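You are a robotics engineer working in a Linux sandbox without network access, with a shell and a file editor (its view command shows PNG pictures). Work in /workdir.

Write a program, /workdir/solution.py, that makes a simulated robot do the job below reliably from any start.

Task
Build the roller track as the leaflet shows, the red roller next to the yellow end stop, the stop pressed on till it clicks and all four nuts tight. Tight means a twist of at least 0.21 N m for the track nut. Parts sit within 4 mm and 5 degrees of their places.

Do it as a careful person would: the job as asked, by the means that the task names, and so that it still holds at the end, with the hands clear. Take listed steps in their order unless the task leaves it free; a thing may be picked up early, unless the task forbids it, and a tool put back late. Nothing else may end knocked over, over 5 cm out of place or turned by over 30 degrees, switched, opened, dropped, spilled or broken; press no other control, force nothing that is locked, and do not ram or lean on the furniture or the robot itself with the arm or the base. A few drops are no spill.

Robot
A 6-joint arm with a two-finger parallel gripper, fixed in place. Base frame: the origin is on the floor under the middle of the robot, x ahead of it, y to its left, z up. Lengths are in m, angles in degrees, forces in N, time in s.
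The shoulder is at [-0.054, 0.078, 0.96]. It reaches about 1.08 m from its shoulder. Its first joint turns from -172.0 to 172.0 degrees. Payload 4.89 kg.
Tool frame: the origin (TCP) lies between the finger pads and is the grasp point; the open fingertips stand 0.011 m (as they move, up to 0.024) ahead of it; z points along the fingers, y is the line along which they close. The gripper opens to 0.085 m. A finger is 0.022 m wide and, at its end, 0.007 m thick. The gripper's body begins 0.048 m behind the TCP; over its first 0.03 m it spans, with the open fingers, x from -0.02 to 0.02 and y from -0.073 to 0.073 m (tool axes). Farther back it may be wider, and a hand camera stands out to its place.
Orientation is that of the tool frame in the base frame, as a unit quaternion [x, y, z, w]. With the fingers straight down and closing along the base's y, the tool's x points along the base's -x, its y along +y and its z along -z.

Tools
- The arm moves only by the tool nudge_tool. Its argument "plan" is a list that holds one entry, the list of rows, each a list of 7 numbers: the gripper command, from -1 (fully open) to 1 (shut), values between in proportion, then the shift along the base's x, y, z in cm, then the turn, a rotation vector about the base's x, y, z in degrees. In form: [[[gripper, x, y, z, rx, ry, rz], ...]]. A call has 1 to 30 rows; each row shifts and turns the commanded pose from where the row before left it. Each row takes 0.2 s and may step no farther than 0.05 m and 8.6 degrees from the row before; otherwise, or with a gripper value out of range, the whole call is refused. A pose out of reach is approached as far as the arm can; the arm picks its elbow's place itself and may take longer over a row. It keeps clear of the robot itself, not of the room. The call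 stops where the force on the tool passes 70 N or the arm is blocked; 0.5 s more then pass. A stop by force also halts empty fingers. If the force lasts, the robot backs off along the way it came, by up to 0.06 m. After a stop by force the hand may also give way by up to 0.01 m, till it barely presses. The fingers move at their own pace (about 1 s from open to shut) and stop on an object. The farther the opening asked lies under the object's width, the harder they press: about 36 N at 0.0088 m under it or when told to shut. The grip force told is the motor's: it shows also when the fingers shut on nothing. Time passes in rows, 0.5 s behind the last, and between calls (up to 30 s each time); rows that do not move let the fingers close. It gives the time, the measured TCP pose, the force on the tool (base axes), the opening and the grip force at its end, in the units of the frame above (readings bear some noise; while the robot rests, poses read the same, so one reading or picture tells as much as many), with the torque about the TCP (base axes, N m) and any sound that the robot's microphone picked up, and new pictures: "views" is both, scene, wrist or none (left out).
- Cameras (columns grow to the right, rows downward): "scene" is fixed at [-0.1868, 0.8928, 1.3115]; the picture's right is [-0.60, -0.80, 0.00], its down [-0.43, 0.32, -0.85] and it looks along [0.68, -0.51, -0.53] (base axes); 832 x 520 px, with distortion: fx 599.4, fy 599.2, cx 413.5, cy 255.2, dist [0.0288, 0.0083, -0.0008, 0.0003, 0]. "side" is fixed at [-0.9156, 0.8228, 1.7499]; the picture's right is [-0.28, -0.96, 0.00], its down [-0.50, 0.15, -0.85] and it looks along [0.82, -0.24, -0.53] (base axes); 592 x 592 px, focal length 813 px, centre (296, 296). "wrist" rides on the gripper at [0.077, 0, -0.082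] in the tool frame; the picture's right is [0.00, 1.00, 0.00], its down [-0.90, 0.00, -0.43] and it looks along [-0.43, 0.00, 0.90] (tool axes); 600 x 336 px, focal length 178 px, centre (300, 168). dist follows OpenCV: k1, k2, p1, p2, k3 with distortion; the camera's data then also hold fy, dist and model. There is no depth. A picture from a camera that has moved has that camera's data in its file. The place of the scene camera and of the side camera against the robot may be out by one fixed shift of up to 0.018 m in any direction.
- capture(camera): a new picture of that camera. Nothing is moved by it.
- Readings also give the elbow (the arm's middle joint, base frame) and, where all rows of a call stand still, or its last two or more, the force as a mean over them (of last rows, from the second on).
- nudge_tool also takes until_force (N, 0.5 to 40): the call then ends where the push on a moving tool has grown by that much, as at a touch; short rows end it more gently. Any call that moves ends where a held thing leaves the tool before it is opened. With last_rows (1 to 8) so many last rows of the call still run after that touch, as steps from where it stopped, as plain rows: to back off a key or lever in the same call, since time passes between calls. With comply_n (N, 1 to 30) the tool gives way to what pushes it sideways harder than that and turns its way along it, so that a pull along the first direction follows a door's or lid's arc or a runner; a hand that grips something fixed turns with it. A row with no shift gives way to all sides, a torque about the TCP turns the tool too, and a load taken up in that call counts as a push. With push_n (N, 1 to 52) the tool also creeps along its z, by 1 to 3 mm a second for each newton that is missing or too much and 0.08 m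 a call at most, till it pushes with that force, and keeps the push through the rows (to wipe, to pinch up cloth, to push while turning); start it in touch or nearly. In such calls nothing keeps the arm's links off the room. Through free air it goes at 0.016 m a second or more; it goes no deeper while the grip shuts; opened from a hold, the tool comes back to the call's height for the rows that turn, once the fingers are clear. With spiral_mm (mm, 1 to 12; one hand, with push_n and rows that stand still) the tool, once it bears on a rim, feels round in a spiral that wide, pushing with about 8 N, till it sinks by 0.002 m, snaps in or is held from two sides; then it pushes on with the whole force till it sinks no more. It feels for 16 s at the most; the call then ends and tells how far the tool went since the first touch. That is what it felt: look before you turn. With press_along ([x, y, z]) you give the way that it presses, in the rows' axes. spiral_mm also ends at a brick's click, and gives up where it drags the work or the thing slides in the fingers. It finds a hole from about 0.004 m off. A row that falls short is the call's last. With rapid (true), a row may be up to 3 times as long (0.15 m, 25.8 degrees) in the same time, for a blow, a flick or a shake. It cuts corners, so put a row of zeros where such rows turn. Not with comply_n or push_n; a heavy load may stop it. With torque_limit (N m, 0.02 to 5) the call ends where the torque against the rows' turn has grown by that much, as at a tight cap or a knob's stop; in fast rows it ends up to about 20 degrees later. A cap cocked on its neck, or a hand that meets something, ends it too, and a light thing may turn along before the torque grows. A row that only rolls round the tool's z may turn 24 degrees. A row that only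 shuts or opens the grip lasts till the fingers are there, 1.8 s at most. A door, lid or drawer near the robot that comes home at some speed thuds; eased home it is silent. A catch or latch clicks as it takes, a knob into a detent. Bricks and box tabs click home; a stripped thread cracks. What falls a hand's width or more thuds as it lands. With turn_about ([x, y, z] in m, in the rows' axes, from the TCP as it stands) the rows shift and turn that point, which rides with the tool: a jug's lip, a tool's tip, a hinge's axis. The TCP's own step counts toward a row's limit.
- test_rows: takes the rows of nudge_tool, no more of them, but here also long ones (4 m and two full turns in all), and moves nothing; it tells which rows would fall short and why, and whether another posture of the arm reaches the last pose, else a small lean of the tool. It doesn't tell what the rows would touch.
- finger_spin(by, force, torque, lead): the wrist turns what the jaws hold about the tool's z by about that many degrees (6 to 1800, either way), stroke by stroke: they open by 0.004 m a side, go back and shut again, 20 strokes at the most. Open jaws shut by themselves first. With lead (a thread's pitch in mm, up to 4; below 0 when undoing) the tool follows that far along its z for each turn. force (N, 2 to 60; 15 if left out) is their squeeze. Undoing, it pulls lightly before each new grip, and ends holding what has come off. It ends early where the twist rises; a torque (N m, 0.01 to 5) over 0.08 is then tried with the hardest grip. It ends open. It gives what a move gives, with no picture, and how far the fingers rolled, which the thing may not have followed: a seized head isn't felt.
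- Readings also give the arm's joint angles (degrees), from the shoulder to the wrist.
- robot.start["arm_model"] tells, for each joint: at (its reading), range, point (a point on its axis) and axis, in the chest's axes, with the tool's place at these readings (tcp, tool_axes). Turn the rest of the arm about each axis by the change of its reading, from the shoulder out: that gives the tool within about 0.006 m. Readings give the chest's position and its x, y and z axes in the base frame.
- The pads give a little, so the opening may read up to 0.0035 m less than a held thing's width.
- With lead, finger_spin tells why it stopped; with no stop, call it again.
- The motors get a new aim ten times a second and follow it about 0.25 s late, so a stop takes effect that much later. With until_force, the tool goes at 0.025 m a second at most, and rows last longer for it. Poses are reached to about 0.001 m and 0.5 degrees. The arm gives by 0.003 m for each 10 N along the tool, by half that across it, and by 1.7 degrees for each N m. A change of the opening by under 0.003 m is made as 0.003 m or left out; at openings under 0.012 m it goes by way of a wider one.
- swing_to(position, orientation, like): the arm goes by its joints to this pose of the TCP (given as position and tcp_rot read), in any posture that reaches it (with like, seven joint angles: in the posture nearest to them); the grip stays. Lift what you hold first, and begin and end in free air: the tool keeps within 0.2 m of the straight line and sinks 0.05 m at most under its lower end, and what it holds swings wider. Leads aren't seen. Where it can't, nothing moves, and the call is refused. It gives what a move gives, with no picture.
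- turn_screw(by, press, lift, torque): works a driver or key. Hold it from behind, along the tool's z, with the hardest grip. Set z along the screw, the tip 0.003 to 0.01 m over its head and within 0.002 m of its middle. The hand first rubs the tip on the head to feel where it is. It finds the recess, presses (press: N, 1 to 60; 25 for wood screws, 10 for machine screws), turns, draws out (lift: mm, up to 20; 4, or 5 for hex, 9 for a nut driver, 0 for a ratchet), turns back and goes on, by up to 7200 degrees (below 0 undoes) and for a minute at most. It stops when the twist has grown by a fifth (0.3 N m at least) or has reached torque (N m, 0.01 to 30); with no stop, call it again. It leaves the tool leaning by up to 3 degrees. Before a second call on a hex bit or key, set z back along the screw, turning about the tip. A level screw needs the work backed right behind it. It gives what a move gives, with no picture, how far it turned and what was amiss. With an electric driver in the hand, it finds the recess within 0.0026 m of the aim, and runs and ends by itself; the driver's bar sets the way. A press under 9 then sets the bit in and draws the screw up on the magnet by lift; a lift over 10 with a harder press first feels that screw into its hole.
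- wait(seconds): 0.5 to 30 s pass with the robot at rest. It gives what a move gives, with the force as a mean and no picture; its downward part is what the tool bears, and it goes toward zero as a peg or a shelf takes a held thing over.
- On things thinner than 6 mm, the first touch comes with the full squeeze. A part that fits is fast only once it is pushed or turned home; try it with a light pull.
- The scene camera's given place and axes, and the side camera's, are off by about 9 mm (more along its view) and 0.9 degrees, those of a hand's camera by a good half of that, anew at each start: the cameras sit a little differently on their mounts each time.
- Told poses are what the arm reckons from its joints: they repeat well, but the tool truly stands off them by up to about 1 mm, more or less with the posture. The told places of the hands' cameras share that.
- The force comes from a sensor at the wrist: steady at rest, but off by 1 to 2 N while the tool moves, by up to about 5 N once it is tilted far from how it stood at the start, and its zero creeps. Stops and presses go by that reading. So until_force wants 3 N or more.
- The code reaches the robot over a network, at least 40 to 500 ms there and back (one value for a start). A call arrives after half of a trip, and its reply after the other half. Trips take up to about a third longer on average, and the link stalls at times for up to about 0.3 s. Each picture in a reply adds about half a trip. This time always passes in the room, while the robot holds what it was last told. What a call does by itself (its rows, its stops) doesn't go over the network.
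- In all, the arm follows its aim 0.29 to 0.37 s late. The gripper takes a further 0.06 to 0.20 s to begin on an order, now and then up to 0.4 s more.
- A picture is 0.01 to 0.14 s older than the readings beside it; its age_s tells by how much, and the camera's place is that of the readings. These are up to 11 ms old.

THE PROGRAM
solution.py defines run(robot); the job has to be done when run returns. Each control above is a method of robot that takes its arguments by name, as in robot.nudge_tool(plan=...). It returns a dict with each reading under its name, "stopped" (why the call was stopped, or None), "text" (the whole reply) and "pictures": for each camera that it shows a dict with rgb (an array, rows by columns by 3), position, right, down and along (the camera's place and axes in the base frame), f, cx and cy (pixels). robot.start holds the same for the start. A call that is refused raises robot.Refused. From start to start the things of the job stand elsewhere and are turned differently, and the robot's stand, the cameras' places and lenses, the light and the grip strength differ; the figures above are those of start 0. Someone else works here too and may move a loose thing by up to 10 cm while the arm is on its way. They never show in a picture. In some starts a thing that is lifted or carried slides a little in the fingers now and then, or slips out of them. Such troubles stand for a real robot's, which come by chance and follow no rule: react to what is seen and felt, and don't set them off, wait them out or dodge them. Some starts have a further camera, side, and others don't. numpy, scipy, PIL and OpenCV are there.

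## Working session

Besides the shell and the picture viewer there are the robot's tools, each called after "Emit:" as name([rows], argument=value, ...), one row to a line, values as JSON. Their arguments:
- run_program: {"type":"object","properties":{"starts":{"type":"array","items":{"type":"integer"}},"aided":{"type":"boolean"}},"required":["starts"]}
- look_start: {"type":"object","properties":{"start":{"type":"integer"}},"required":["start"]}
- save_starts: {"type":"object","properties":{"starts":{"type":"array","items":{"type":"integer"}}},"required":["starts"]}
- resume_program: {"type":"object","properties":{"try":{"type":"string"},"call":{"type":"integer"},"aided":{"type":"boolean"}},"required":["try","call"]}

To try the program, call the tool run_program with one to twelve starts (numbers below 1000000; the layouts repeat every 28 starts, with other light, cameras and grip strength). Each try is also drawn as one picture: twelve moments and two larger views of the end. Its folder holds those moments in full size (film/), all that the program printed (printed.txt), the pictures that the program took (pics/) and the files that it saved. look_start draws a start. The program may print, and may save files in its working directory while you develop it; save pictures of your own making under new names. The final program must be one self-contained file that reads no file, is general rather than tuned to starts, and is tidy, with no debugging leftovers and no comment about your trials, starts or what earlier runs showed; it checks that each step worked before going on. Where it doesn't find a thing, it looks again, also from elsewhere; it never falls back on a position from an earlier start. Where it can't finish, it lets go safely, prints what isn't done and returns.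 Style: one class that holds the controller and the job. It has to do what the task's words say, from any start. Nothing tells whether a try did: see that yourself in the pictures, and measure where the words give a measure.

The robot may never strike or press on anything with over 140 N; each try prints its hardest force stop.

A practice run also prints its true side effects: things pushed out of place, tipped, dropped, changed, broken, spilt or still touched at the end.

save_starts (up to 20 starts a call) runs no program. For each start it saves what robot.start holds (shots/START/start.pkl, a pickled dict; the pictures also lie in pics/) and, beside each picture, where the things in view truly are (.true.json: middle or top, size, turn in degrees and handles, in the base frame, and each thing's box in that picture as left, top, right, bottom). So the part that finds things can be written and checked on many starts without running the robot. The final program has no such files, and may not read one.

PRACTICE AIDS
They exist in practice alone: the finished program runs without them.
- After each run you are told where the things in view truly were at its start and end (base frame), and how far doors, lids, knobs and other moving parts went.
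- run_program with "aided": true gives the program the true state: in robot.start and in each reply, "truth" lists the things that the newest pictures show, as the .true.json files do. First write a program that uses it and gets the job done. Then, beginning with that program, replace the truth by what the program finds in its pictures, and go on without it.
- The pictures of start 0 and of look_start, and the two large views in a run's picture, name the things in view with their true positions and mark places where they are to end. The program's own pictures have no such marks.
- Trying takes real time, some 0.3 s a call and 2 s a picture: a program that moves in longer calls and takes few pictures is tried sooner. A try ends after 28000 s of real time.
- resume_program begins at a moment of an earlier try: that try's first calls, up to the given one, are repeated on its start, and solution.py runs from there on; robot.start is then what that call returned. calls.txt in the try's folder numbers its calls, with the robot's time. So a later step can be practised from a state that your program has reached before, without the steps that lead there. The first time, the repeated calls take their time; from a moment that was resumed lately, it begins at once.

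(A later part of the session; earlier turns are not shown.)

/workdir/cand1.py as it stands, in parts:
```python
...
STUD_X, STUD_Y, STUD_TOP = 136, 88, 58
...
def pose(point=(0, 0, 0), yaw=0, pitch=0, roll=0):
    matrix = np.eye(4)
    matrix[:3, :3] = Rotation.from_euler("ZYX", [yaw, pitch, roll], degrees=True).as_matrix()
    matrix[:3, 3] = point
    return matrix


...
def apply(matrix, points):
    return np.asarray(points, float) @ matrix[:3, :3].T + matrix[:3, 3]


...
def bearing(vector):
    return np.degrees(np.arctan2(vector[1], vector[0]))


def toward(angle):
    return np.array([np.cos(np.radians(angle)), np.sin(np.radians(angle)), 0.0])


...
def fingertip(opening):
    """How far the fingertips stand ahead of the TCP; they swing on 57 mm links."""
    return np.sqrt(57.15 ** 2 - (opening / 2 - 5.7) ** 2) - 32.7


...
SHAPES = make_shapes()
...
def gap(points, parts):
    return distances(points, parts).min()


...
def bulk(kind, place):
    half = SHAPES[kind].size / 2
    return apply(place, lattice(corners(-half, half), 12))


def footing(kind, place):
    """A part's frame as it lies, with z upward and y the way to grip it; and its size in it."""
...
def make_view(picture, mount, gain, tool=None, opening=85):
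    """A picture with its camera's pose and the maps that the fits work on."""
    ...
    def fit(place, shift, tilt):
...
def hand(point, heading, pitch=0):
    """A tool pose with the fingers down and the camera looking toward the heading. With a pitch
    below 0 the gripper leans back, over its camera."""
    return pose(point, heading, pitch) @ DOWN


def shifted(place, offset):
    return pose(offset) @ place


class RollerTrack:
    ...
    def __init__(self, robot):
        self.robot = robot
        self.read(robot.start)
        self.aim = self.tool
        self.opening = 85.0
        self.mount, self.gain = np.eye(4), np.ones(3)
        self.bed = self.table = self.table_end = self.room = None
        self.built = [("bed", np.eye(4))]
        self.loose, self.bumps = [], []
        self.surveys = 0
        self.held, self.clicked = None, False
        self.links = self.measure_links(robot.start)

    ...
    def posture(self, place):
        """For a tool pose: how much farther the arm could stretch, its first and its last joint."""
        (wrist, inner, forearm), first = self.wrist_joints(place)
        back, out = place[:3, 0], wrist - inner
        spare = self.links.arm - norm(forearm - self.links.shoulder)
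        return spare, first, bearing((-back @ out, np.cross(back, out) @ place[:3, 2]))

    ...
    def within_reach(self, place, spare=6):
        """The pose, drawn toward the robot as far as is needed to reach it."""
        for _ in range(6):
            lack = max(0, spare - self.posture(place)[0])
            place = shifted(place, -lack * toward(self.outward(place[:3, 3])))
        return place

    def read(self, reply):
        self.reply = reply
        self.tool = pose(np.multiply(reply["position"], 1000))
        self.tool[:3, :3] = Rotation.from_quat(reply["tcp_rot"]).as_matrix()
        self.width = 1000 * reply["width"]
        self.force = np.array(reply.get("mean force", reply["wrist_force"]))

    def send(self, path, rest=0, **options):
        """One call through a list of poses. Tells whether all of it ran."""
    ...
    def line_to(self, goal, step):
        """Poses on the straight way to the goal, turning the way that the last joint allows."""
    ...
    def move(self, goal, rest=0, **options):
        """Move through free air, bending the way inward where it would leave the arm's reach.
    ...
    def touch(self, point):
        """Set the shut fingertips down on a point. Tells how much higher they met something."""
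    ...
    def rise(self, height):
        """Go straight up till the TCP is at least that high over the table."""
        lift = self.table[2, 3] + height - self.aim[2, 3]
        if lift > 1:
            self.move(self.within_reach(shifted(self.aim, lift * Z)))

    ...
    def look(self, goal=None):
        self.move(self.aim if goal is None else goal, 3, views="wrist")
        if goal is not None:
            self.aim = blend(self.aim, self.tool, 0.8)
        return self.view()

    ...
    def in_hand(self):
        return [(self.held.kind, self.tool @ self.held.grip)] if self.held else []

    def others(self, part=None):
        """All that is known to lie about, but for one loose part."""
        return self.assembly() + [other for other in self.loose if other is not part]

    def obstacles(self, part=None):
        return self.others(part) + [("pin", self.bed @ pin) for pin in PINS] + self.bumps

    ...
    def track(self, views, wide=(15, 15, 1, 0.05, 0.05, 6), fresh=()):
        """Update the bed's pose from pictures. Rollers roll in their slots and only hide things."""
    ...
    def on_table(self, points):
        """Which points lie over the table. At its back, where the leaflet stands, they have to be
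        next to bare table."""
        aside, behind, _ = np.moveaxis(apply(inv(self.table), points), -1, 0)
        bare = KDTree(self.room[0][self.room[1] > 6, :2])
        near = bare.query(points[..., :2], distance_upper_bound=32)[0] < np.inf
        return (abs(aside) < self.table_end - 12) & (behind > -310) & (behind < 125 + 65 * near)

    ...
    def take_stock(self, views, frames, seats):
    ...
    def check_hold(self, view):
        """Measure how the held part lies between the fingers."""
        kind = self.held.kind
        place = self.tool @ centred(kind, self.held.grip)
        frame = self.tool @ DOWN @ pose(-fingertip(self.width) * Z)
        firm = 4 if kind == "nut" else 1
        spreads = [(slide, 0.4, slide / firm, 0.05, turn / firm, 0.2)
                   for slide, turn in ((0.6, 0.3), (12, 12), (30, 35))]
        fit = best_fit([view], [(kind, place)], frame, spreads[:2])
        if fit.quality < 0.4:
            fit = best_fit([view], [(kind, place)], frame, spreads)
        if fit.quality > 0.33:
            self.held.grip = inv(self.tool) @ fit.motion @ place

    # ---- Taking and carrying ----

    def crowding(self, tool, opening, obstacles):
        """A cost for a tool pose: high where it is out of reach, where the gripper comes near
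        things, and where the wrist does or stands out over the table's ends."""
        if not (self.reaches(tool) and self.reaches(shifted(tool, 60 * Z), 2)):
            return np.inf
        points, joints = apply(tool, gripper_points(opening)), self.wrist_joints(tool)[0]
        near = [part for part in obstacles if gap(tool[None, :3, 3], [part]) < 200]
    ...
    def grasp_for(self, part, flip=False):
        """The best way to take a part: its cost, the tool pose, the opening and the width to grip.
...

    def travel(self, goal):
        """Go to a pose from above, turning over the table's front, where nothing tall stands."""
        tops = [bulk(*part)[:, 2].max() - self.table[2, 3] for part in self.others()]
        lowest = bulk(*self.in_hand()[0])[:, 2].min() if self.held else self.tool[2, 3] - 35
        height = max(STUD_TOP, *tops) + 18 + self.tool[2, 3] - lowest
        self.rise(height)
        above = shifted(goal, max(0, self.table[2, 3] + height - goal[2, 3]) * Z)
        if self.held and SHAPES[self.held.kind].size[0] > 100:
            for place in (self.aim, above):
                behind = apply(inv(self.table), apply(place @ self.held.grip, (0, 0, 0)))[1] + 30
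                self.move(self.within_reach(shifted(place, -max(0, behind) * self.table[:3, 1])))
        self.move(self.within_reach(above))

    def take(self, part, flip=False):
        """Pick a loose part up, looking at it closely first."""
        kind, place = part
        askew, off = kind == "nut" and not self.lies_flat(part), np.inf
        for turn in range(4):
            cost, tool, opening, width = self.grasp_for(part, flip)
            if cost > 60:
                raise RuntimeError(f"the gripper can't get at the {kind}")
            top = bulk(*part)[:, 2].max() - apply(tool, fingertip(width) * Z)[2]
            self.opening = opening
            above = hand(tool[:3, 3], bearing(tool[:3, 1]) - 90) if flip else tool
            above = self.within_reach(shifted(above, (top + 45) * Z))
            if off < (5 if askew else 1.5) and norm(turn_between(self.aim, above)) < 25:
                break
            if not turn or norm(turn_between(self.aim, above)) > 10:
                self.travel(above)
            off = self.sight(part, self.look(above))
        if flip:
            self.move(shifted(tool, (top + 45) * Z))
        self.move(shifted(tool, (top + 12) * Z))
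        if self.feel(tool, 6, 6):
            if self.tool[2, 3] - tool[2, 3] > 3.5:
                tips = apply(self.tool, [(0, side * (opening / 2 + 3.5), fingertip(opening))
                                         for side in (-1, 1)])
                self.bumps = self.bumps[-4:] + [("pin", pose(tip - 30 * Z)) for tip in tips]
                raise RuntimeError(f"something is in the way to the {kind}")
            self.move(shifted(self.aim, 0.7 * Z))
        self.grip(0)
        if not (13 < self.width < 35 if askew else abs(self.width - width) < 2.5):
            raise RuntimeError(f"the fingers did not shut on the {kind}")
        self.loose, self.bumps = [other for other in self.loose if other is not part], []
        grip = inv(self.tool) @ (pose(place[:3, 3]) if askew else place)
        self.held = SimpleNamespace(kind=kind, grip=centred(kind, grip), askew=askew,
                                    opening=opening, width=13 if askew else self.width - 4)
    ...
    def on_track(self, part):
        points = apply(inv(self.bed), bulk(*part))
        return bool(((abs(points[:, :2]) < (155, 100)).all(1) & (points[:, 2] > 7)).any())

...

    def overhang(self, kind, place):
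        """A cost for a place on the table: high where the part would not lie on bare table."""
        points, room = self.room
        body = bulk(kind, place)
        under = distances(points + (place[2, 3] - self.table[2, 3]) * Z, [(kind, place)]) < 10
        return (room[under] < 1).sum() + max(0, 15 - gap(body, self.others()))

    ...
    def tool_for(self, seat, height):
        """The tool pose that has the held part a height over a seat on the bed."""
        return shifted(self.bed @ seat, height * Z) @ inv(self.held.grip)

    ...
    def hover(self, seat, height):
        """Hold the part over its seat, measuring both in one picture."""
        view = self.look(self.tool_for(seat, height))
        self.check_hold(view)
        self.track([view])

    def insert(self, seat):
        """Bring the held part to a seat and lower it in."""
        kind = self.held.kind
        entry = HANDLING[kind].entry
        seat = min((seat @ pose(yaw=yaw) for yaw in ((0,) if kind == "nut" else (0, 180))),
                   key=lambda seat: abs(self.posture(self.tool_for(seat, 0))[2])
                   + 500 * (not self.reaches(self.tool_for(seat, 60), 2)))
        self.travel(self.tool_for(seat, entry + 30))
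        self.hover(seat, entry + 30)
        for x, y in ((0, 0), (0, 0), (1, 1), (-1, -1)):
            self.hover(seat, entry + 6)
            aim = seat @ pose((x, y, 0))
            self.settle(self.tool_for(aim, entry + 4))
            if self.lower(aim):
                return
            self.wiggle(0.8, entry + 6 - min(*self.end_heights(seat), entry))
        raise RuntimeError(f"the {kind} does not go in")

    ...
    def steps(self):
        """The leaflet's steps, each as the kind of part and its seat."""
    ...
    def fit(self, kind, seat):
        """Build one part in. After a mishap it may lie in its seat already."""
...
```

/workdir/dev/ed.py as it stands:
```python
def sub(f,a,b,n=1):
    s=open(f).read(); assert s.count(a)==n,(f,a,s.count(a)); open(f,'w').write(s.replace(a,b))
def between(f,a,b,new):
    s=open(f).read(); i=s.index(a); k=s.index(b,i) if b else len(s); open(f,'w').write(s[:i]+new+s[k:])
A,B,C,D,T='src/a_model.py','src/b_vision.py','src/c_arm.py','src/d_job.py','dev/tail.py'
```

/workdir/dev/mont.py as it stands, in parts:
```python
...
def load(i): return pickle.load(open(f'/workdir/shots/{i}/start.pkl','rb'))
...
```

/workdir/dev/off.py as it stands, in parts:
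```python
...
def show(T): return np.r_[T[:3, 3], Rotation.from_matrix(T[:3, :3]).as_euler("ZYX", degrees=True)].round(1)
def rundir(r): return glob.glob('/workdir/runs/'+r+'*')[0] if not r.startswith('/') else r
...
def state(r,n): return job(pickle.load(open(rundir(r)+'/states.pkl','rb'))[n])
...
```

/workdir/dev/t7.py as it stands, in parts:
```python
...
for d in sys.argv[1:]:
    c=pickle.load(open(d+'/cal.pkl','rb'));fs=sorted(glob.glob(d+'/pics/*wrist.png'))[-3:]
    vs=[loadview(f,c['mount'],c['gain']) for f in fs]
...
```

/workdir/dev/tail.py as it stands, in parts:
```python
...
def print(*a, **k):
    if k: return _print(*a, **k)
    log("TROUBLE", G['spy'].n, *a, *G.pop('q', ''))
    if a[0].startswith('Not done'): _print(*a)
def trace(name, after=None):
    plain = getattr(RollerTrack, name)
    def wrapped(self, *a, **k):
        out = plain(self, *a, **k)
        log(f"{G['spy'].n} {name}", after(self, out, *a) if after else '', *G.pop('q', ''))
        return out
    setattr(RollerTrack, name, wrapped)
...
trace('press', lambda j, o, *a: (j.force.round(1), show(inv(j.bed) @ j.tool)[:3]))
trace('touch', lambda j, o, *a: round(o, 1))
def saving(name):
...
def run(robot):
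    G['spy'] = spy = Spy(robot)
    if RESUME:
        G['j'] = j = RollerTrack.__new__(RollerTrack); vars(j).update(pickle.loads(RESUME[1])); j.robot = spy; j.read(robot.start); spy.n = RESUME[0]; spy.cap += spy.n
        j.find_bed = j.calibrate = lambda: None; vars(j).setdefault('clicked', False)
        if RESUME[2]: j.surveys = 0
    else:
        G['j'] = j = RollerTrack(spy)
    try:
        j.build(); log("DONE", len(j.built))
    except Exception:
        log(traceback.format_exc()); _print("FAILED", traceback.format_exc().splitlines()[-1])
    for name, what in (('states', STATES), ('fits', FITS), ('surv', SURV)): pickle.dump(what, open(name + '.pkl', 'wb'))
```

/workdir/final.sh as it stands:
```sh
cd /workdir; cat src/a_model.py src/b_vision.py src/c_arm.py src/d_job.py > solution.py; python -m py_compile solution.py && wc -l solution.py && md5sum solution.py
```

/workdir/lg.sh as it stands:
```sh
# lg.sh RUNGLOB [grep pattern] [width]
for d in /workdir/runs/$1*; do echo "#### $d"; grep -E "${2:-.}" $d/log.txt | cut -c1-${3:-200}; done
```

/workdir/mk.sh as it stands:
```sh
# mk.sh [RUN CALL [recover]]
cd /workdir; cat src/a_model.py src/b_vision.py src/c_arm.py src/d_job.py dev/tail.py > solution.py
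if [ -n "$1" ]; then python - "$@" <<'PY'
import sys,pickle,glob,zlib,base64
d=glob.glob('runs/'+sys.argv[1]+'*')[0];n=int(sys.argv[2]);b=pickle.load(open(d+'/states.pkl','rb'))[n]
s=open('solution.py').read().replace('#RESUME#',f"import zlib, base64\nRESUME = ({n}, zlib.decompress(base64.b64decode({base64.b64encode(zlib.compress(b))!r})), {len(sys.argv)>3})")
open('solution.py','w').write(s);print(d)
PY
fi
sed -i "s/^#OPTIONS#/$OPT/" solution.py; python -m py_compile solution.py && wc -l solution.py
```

```bash
cd /workdir && cat > /tmp/e.py <<'EOF'
exec(open('dev/ed.py').read())
sub(D,'''        """Measure how the held part lies between the fingers."""''','''        """Measure how the held part lies between the fingers. Tells whether that could be seen."""''')
sub(D,'''            self.held.grip = inv(self.tool) @ fit.motion @ place

''','''            self.held.grip = inv(self.tool) @ fit.motion @ place
        return fit.quality > 0.33

    def verify_hold(self, view):
        """Measure the hold. A part that hangs so that it can't be measured is lifted clear."""
        if not self.check_hold(view) and self.held.kind != "nut":
            self.move(self.within_reach(shifted(self.aim, 60 * Z)))
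            raise RuntimeError(f"the {self.held.kind} hangs askew in the fingers")

''')
between(D,'''    def travel(self, goal):''','''    def take(''','''    def travel(self, goal, verify=False):
        """Go to a pose from above. A long part is turned over the table's front, where nothing
        tall stands; if asked, its hold is verified before it swings."""
        tops = [bulk(*part)[:, 2].max() for part in self.others()]
        lowest = bulk(*self.in_hand()[0])[:, 2].min() if self.held else self.tool[2, 3] - 35
        level = max(self.table[2, 3] + STUD_TOP, *tops) + 18 + self.tool[2, 3] - lowest
        self.rise(level - self.table[2, 3])
        above = shifted(goal, max(0, (self.aim[2, 3] if self.held else level) - goal[2, 3]) * Z)
        if self.held and SHAPES[self.held.kind].size[0] > 100:
            self.move(self.drawn_back(self.aim))
            if verify and self.held.kind in ("rail", "bar"):
                self.verify_hold(self.look())
            self.move(self.drawn_back(above))
        self.move(self.within_reach(above))

    def drawn_back(self, tool):
        behind = apply(inv(self.table), (tool @ self.held.grip)[:3, 3])[1] + 30
        return self.within_reach(shifted(tool, -max(0, behind) * self.table[:3, 1]))

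    def draw_out(self, part):
        """Slide a part that is hemmed in toward bare table, with the shut fingertips on its top."""
        kind, place = part
        top = place[:3, 3] + footing(kind, place)[1][2] / 2 * Z
        self.bumps = []

        def roughness(way):
            return sum(self.overhang(kind, shifted(place, share * way), part)
                       for share in (0.2, 0.4, 0.7, 1)) - 20 * self.on_table(top + 2 * way)

        way = min((60 * toward(angle) for angle in range(0, 360, 15)), key=roughness)
        tool = min((hand(top + fingertip(0) * Z, heading) for heading in range(0, 360, 20)),
                   key=lambda tool: abs(self.posture(tool)[2]) / 100 + sum(
                       self.crowding(shifted(tool, share * way), 0, self.obstacles(part))
                       for share in (0, 0.5, 1)))
        self.travel(shifted(tool, 45 * Z))
        self.touch(top)
        self.send(self.line_to(shifted(self.aim, way), 4), push_n=10)
        self.aim = self.tool

''')
sub(D,'''            if cost > 60:
                raise RuntimeError(f"the gripper can't get at the {kind}")
''','''            if cost > 60 or sum(gap(bulk(*part), [bump]) < 20 for bump in self.bumps) > 3:
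                if not self.on_track(part):
                    self.draw_out(part)
                self.bumps = self.bumps[-2:]
                raise RuntimeError(f"the gripper can't get at the {kind}")
''')
sub(D,'''        self.bumps = []

        def roughness''','''
        def roughness''')
sub(D,'''                if not self.on_track(part):
                    self.draw_out(part)
                self.bumps = self.bumps[-2:]
''','''                self.bumps = []
                if not self.on_track(part):
                    self.draw_out(part)
''')
sub(D,'''                self.bumps = self.bumps[-4:] + [("pin", pose(tip - 30 * Z)) for tip in tips]
''','''                self.bumps += [("pin", pose(tip - 30 * Z)) for tip in tips]
''')
sub(D,'''    def overhang(self, kind, place):
        """A cost for a place on the table: high where the part would not lie on bare table."""''','''    def overhang(self, kind, place, part=None):
        """A cost for a place on the table: high where a part would not lie on bare table."""''')
sub(D,'''gap(body, self.others()))''','''gap(body, self.others(part)))''')
sub(D,'''        self.check_hold(view)
        self.track([view])''','''        self.verify_hold(view)
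        self.track([view])''')
sub(D,'''        self.travel(self.tool_for(seat, entry + 30))''','''        self.travel(self.tool_for(seat, entry + 30), verify=True)''')
EOF
python /tmp/e.py
cat > dev/h.py <<'EOF'
exec(open('/workdir/dev/off.py').read())
import os
j=state('027',9); j.table_end=None
s=pickle.load(open(rundir('027')+'/surv.pkl','rb'))[0]; i=s['views'][0]; cam=inv(i['tool'])@i['told']
j=state('027',40); views=[]
for n in (725,726,727,728,729):
    f=f'runs/026_start201/pics/{n}_wrist'; p=json.load(open(f+'.json')); p['rgb']=np.array(Image.open(f+'.png').convert('RGB'))
    views.append(make_view(p,i['mount'],i['gain'],make_view(p,np.eye(4),1).told@inv(cam),12))
j.bed=pose((704.3,440.3,j.bed[2,3]),136); j.built=[('bed',np.eye(4))]+j.steps()[:10]+[s for s in j.steps()[10:14] if norm((j.bed@s[1])[:2,3]-(546,472))>30]
j.loose=[]; j.take_stock(views,[j.table@pose(((k-2)*200,-60,0)) for k in range(5)],[]); print(len(j.built),show(j.bed),[(k,show(p)) for k,p in j.loose])
P,R=j.room; im=np.zeros((100,180,3),np.uint8); im[:]=(R.reshape(100,180,1)*6+60*(R.reshape(100,180,1)>0)).clip(0,255)
for part in j.loose:
    kind,place=part; print(kind,j.grasp_for(part)[0])
    c=[sum(j.overhang(kind,shifted(place,s*60*toward(a+bearing(j.table[:3,0]))),part) for s in (.2,.4,.7,1)) for a in range(0,360,15)]; print(np.round(c))
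    l=apply(inv(j.table),place[:3,3]); im[int((l[1]+400)/8),int((l[0]+720)/8)]=(255,0,0)
Image.fromarray(cv2.resize(im[::-1],None,fx=5,fy=5,interpolation=0)).save('v/a.png')
pickle.dump({k:v for k,v in vars(j).items()},open('/tmp/st201.pkl','wb'))
EOF
python dev/h.py
```

```text
14 [704.2 440.7 740.  135.9   0.    0. ] [('nut', array([ 591.9,  607.3,  747.9, -154.6,    0. ,    0. ])), ('stop', array([555.5, 573.1, 748.9, -46.3,  -0. ,  90. ]))]
nut 0.9619697892414089
[162. 153. 138. 113.  81.  45.  45.  49.  60.  71.  85. 109. 144. 177. 191. 193. 198. 205. 209. 205. 208. 199. 191. 178.]
stop 16.946161748847086
[605. 609. 597. 595. 564. 556. 533. 528. 516. 522. 494. 460. 401. 331. 295. 263. 261. 270. 308. 390. 444. 489. 542. 573.]
```

View /workdir/v/a.png

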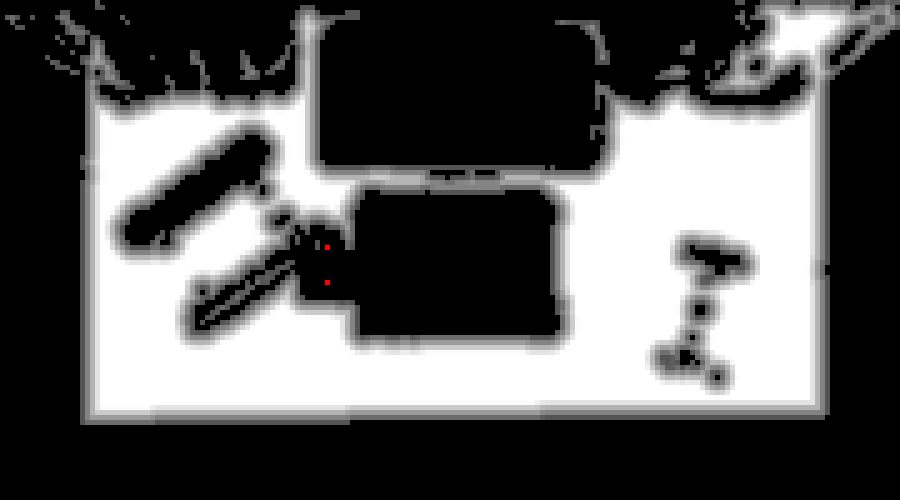

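```bash
cd /workdir && cat > /tmp/e.py <<'EOF'
exec(open('dev/ed.py').read())
sub(D,'60 * toward(angle) for angle in range(0, 360, 15)','45 * toward(angle) for angle in range(0, 360, 15)')
sub(T,"trace('touch',","trace('draw_out', lambda j, o, *a: (show(inv(j.table) @ a[0][1]), show(inv(j.table) @ j.tool), j.force, j.reply['stopped']))\ntrace('touch',")
import pickle
open('/tmp/mk.py','w').write('''
exec(open('/workdir/dev/off.py').read())
s=pickle.load(open('/tmp/st201.pkl','rb')); s['held']=None
m=json.load(open('runs/026_start201/pics/731_wrist.json'))
pickle.dump({675:pickle.dumps(s)},open('runs/026_start201/states.pkl','wb'))
''')
sub(T,"j.read(robot.start); spy.n","j.read(robot.start); j.aim = j.aim if norm((j.aim - j.tool)[:3, 3]) < 20 else j.tool; spy.n")
EOF
python /tmp/e.py; python /tmp/mk.py; sh mk.sh 026_start201 675 recover
```

```text
runs/026_start201
1927 solution.py
```

Emit:
resume_program(try="026_start201", call=675)

```text
start 201: the program ran to its end; ended at 2142 s after 168 calls; force stops 0; side effects: none; picture: runs/028_start201/film.png
truly, at the start (base frame, m): track bed middle [0.734, 0.467, 0.769], turned 135.0 degrees; side rail middle [0.856, 0.29, 0.755], turned 54.0 degrees; keeper bar middle [0.922, 0.141, 0.755], turned 32.0 degrees; side rail middle [0.853, 0.195, 0.755], turned 48.0 degrees; keeper bar middle [0.952, 0.094, 0.755], turned 32.0 degrees; track roller middle [0.491, 0.672, 0.76], turned -29.0 degrees; track roller middle [0.528, 0.651, 0.76], turned -29.0 degrees; track roller middle [0.566, 0.63, 0.76], turned -29.0 degrees; track roller middle [0.378, 0.735, 0.76], turned -29.0 degrees; track roller middle [0.416, 0.714, 0.76], turned -29.0 degrees; brake roller middle [0.453, 0.693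, 0.76], turned -29.0 degrees; track nut middle [0.49, 0.422, 0.748], turned 127.0 degrees; track nut middle [0.556, 0.429, 0.748], turned 134.0 degrees; track nut middle [0.528, 0.293, 0.748], turned -19.0 degrees; track nut middle [0.601, 0.344, 0.748], turned -118.0 degrees; end stop middle [0.631, 0.254, 0.749], turned -101.0 degrees
truly, at the end (base frame, m): track bed middle [0.705, 0.44, 0.769], turned 136.0 degrees; side rail middle [0.643, 0.376, 0.763], turned -44.0 degrees; keeper bar middle [0.767, 0.503, 0.781], turned -44.0 degrees; side rail middle [0.767, 0.503, 0.763], turned -44.0 degrees; keeper bar middle [0.643, 0.378, 0.781], turned -44.0 degrees; track roller middle [0.72, 0.424, 0.772], turned -44.0 degrees; track roller middle [0.751, 0.395, 0.772], turned -44.0 degrees; track roller middle [0.782, 0.365, 0.772], turned -44.0 degrees; track roller middle [0.658, 0.485, 0.772], turned -44.0 degrees; track roller middle [0.69, 0.454, 0.772], turned -44.0 degrees; brake roller middle [0.628, 0.515, 0.772], turned -45.0 degrees; track nut middle [0.864, 0.408, 0.792], turned 104.0 degrees; track nut middle [0.546, 0.472, 0.792], turned -110.0 degrees; track nut middle [0.669, 0.598, 0.792], turned 47.0 degrees; track nut middle [0.74, 0.282, 0.792], turned 103.0 degrees; end stop middle [0.604, 0.538, 0.779], turned -44.0 degrees
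```

```bash
cd /workdir && sh lg.sh 028 . 250
```

```text
#### /workdir/runs/028_start201
== 675 attempt nut 1747.7
== 675 free_the_hand  1747.7
681 survey 2s missing [] new  tr.67
TROUBLE 686 Fitting a nut: something is in the way to the nut. si.76 si.80
== 686 free_the_hand  1779.5
692 survey 1s missing [] new  tr.73
TROUBLE 696 Fitting a nut: something is in the way to the nut. si.78
== 696 free_the_hand  1811.6
702 survey 3s missing [] new  tr.63
707 settle 
708 touch -0.8
709 draw_out [-194.9 0.4 8.2 -106.6 0.0 0.0] [-183.4 43.4 39.7 -95.8 -0.0 -179.9] [-3.2 -1.2 11.3] None
TROUBLE 709 Fitting a nut: the gripper can't get at the nut.
== 709 free_the_hand  1849.4
715 survey 3s missing [] new nut [-184 43 8 142 0 0] tr.68
721 take nut 27.2 25.8 40 [0.3 0.0 -21.1 0.0 0.1 0.0] si.85
726 settle [135.5 87.7 69.6 33.0 -0.1 -0.1] ch.91 tr.67 ch1.00 tr.73
   !! 728 stopped in row 3: it sank and bears again, or is held from t []
728 lower True [135.7 88.9 57.8 33.0 -0.4 -0.1] [-2.0 -0.1 3.2]
755 settle 
756 touch -1.1
756 tighten 1989.6
== 756 attempt stop 1989.6
TROUBLE 762 Fitting a stop: something is in the way to the stop. si.94
== 762 free_the_hand  2001.2
768 survey 1s missing [] new  tr.66
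774 take stop 62.0 24.8 80 [-0.5 0.0 -14.0 0.0 -0.1 90.0] si1.00
780 put_down [-295.8 -151.7 9.0 72.2 0.2 90.1]
788 take stop 62.0 26.0 80 [-7.6 0.0 -33.4 0.0 -55.0 90.0] si1.00
794 put_down [-295.2 -151.0 42.0 14.9 -89.8 177.5]
797 find_holes [-295.4 -150.4 42.1 21.7 -89.8 171.1] si1.00
804 take stop 17.9 25.9 30 [11.5 0.0 -38.7 -180.0 -34.8 -0.0] si1.00
810 put_down [-296.7 -151.5 31.0 -77.5 -0.2 -0.4]
813 find_holes [-297.7 -151.3 30.7 -77.4 -0.2 -0.4] si.99
819 take stop 17.9 25.7 30 [0.0 0.0 -36.4 180.0 0.2 0.0] si.97
825 settle [140.7 0.2 65.1 90.2 0.0 0.3] ch.86 tr.73 ch.89 tr.74
831 lower True [140.9 0.0 39.5 90.2 0.5 0.0] [0.0 1.8 0.1] ch.83 ch.59
836 settle 
837 touch -0.1
   !! 842  ['heard: snap']
842 press [-4.1 -1.8 17.6] [141.0 -0.1 92.9]
== 842 free_the_hand  2140.5
DONE 16
```

```bash
cd /workdir && cat > dev/pv.py <<'EOF'
# pv.py RUN lo hi scale cols : wrist pictures of a run
import glob,json,numpy as np,cv2,sys
ims=[]
a=sys.argv[1:]; sc=float(a[0]); cols=int(a[1])
for spec in a[2:]:
    r,rng=spec.split(':'); lo,hi=map(int,rng.split('-')); d=glob.glob('/workdir/runs/'+r+'*')[0]
    for f in sorted(glob.glob(d+'/pics/*wrist.png')):
        n=int(f.split('/')[-1].split('_')[0])
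        if lo<=n<=hi:
            im=cv2.resize(cv2.imread(f),None,fx=sc,fy=sc,interpolation=cv2.INTER_AREA); cv2.putText(im,d[-3:]+':'+str(n),(5,20),0,.6,(0,255,0),2); ims.append(im)
while len(ims)%cols: ims.append(ims[0]*0)
cv2.imwrite('/workdir/v/a.png',np.vstack([np.hstack(ims[i:i+cols]) for i in range(0,len(ims),cols)]))
EOF
cat > dev/pl.py <<'EOF'
import glob,json,sys
for r in sys.argv[1:]:
    d=glob.glob('/workdir/runs/'+r+'*')[0]; print(d,' '.join(f.split('/')[-1].split('_')[0].lstrip('0')+('^' if json.load(open(f))['position'][2]>1.0 else '') for f in sorted(glob.glob(d+'/pics/*wrist.json'))[:50]))
EOF
python dev/pl.py 026_start202 026_start203
```

```text
/workdir/runs/026_start202 ^ 2^ 4^ 5 6 8 9 11 12 14^ 15^ 17^ 18^ 20^ 23 34 35 42 47 50 53 56 60^ 62^ 63^ 64^ 66^ 69 79 80 87 92 95 98 101 111 112 116 120 122 132 133 138 141 143 153 154 158 161 163
/workdir/runs/026_start203 ^ 2^ 4^ 5 7 8 10 11 13 14^ 16^ 17^ 19^ 20^ 24 35 37 43 49 51 55 58 64^ 65^ 67^ 68^ 69^ 73 83 85 91 95 98 101 104 105 115 116 120 123 125 127 137 138 141 145 147 157 158 161
```

```bash
cd /workdir && python dev/pv.py 0.7 3 026_start202:53-56 026_start202:69-69 026_start203:55-58 026_start203:73-73
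```

```text
(no output)
```

View /workdir/v/a.png

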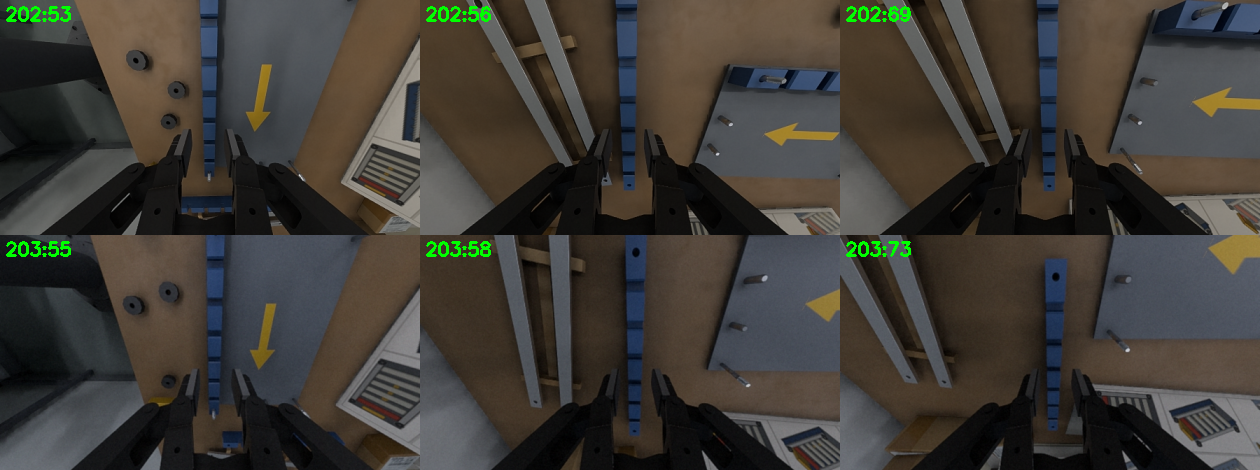

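```bash
cd /workdir && sh final.sh && cp solution.py cand2.py && awk 'length>100 {print FILENAME":"FNR": "length}' solution.py
```

```text
1782 solution.py
f5f002c7138ca5ec171a155dafe3e83d  solution.py
```

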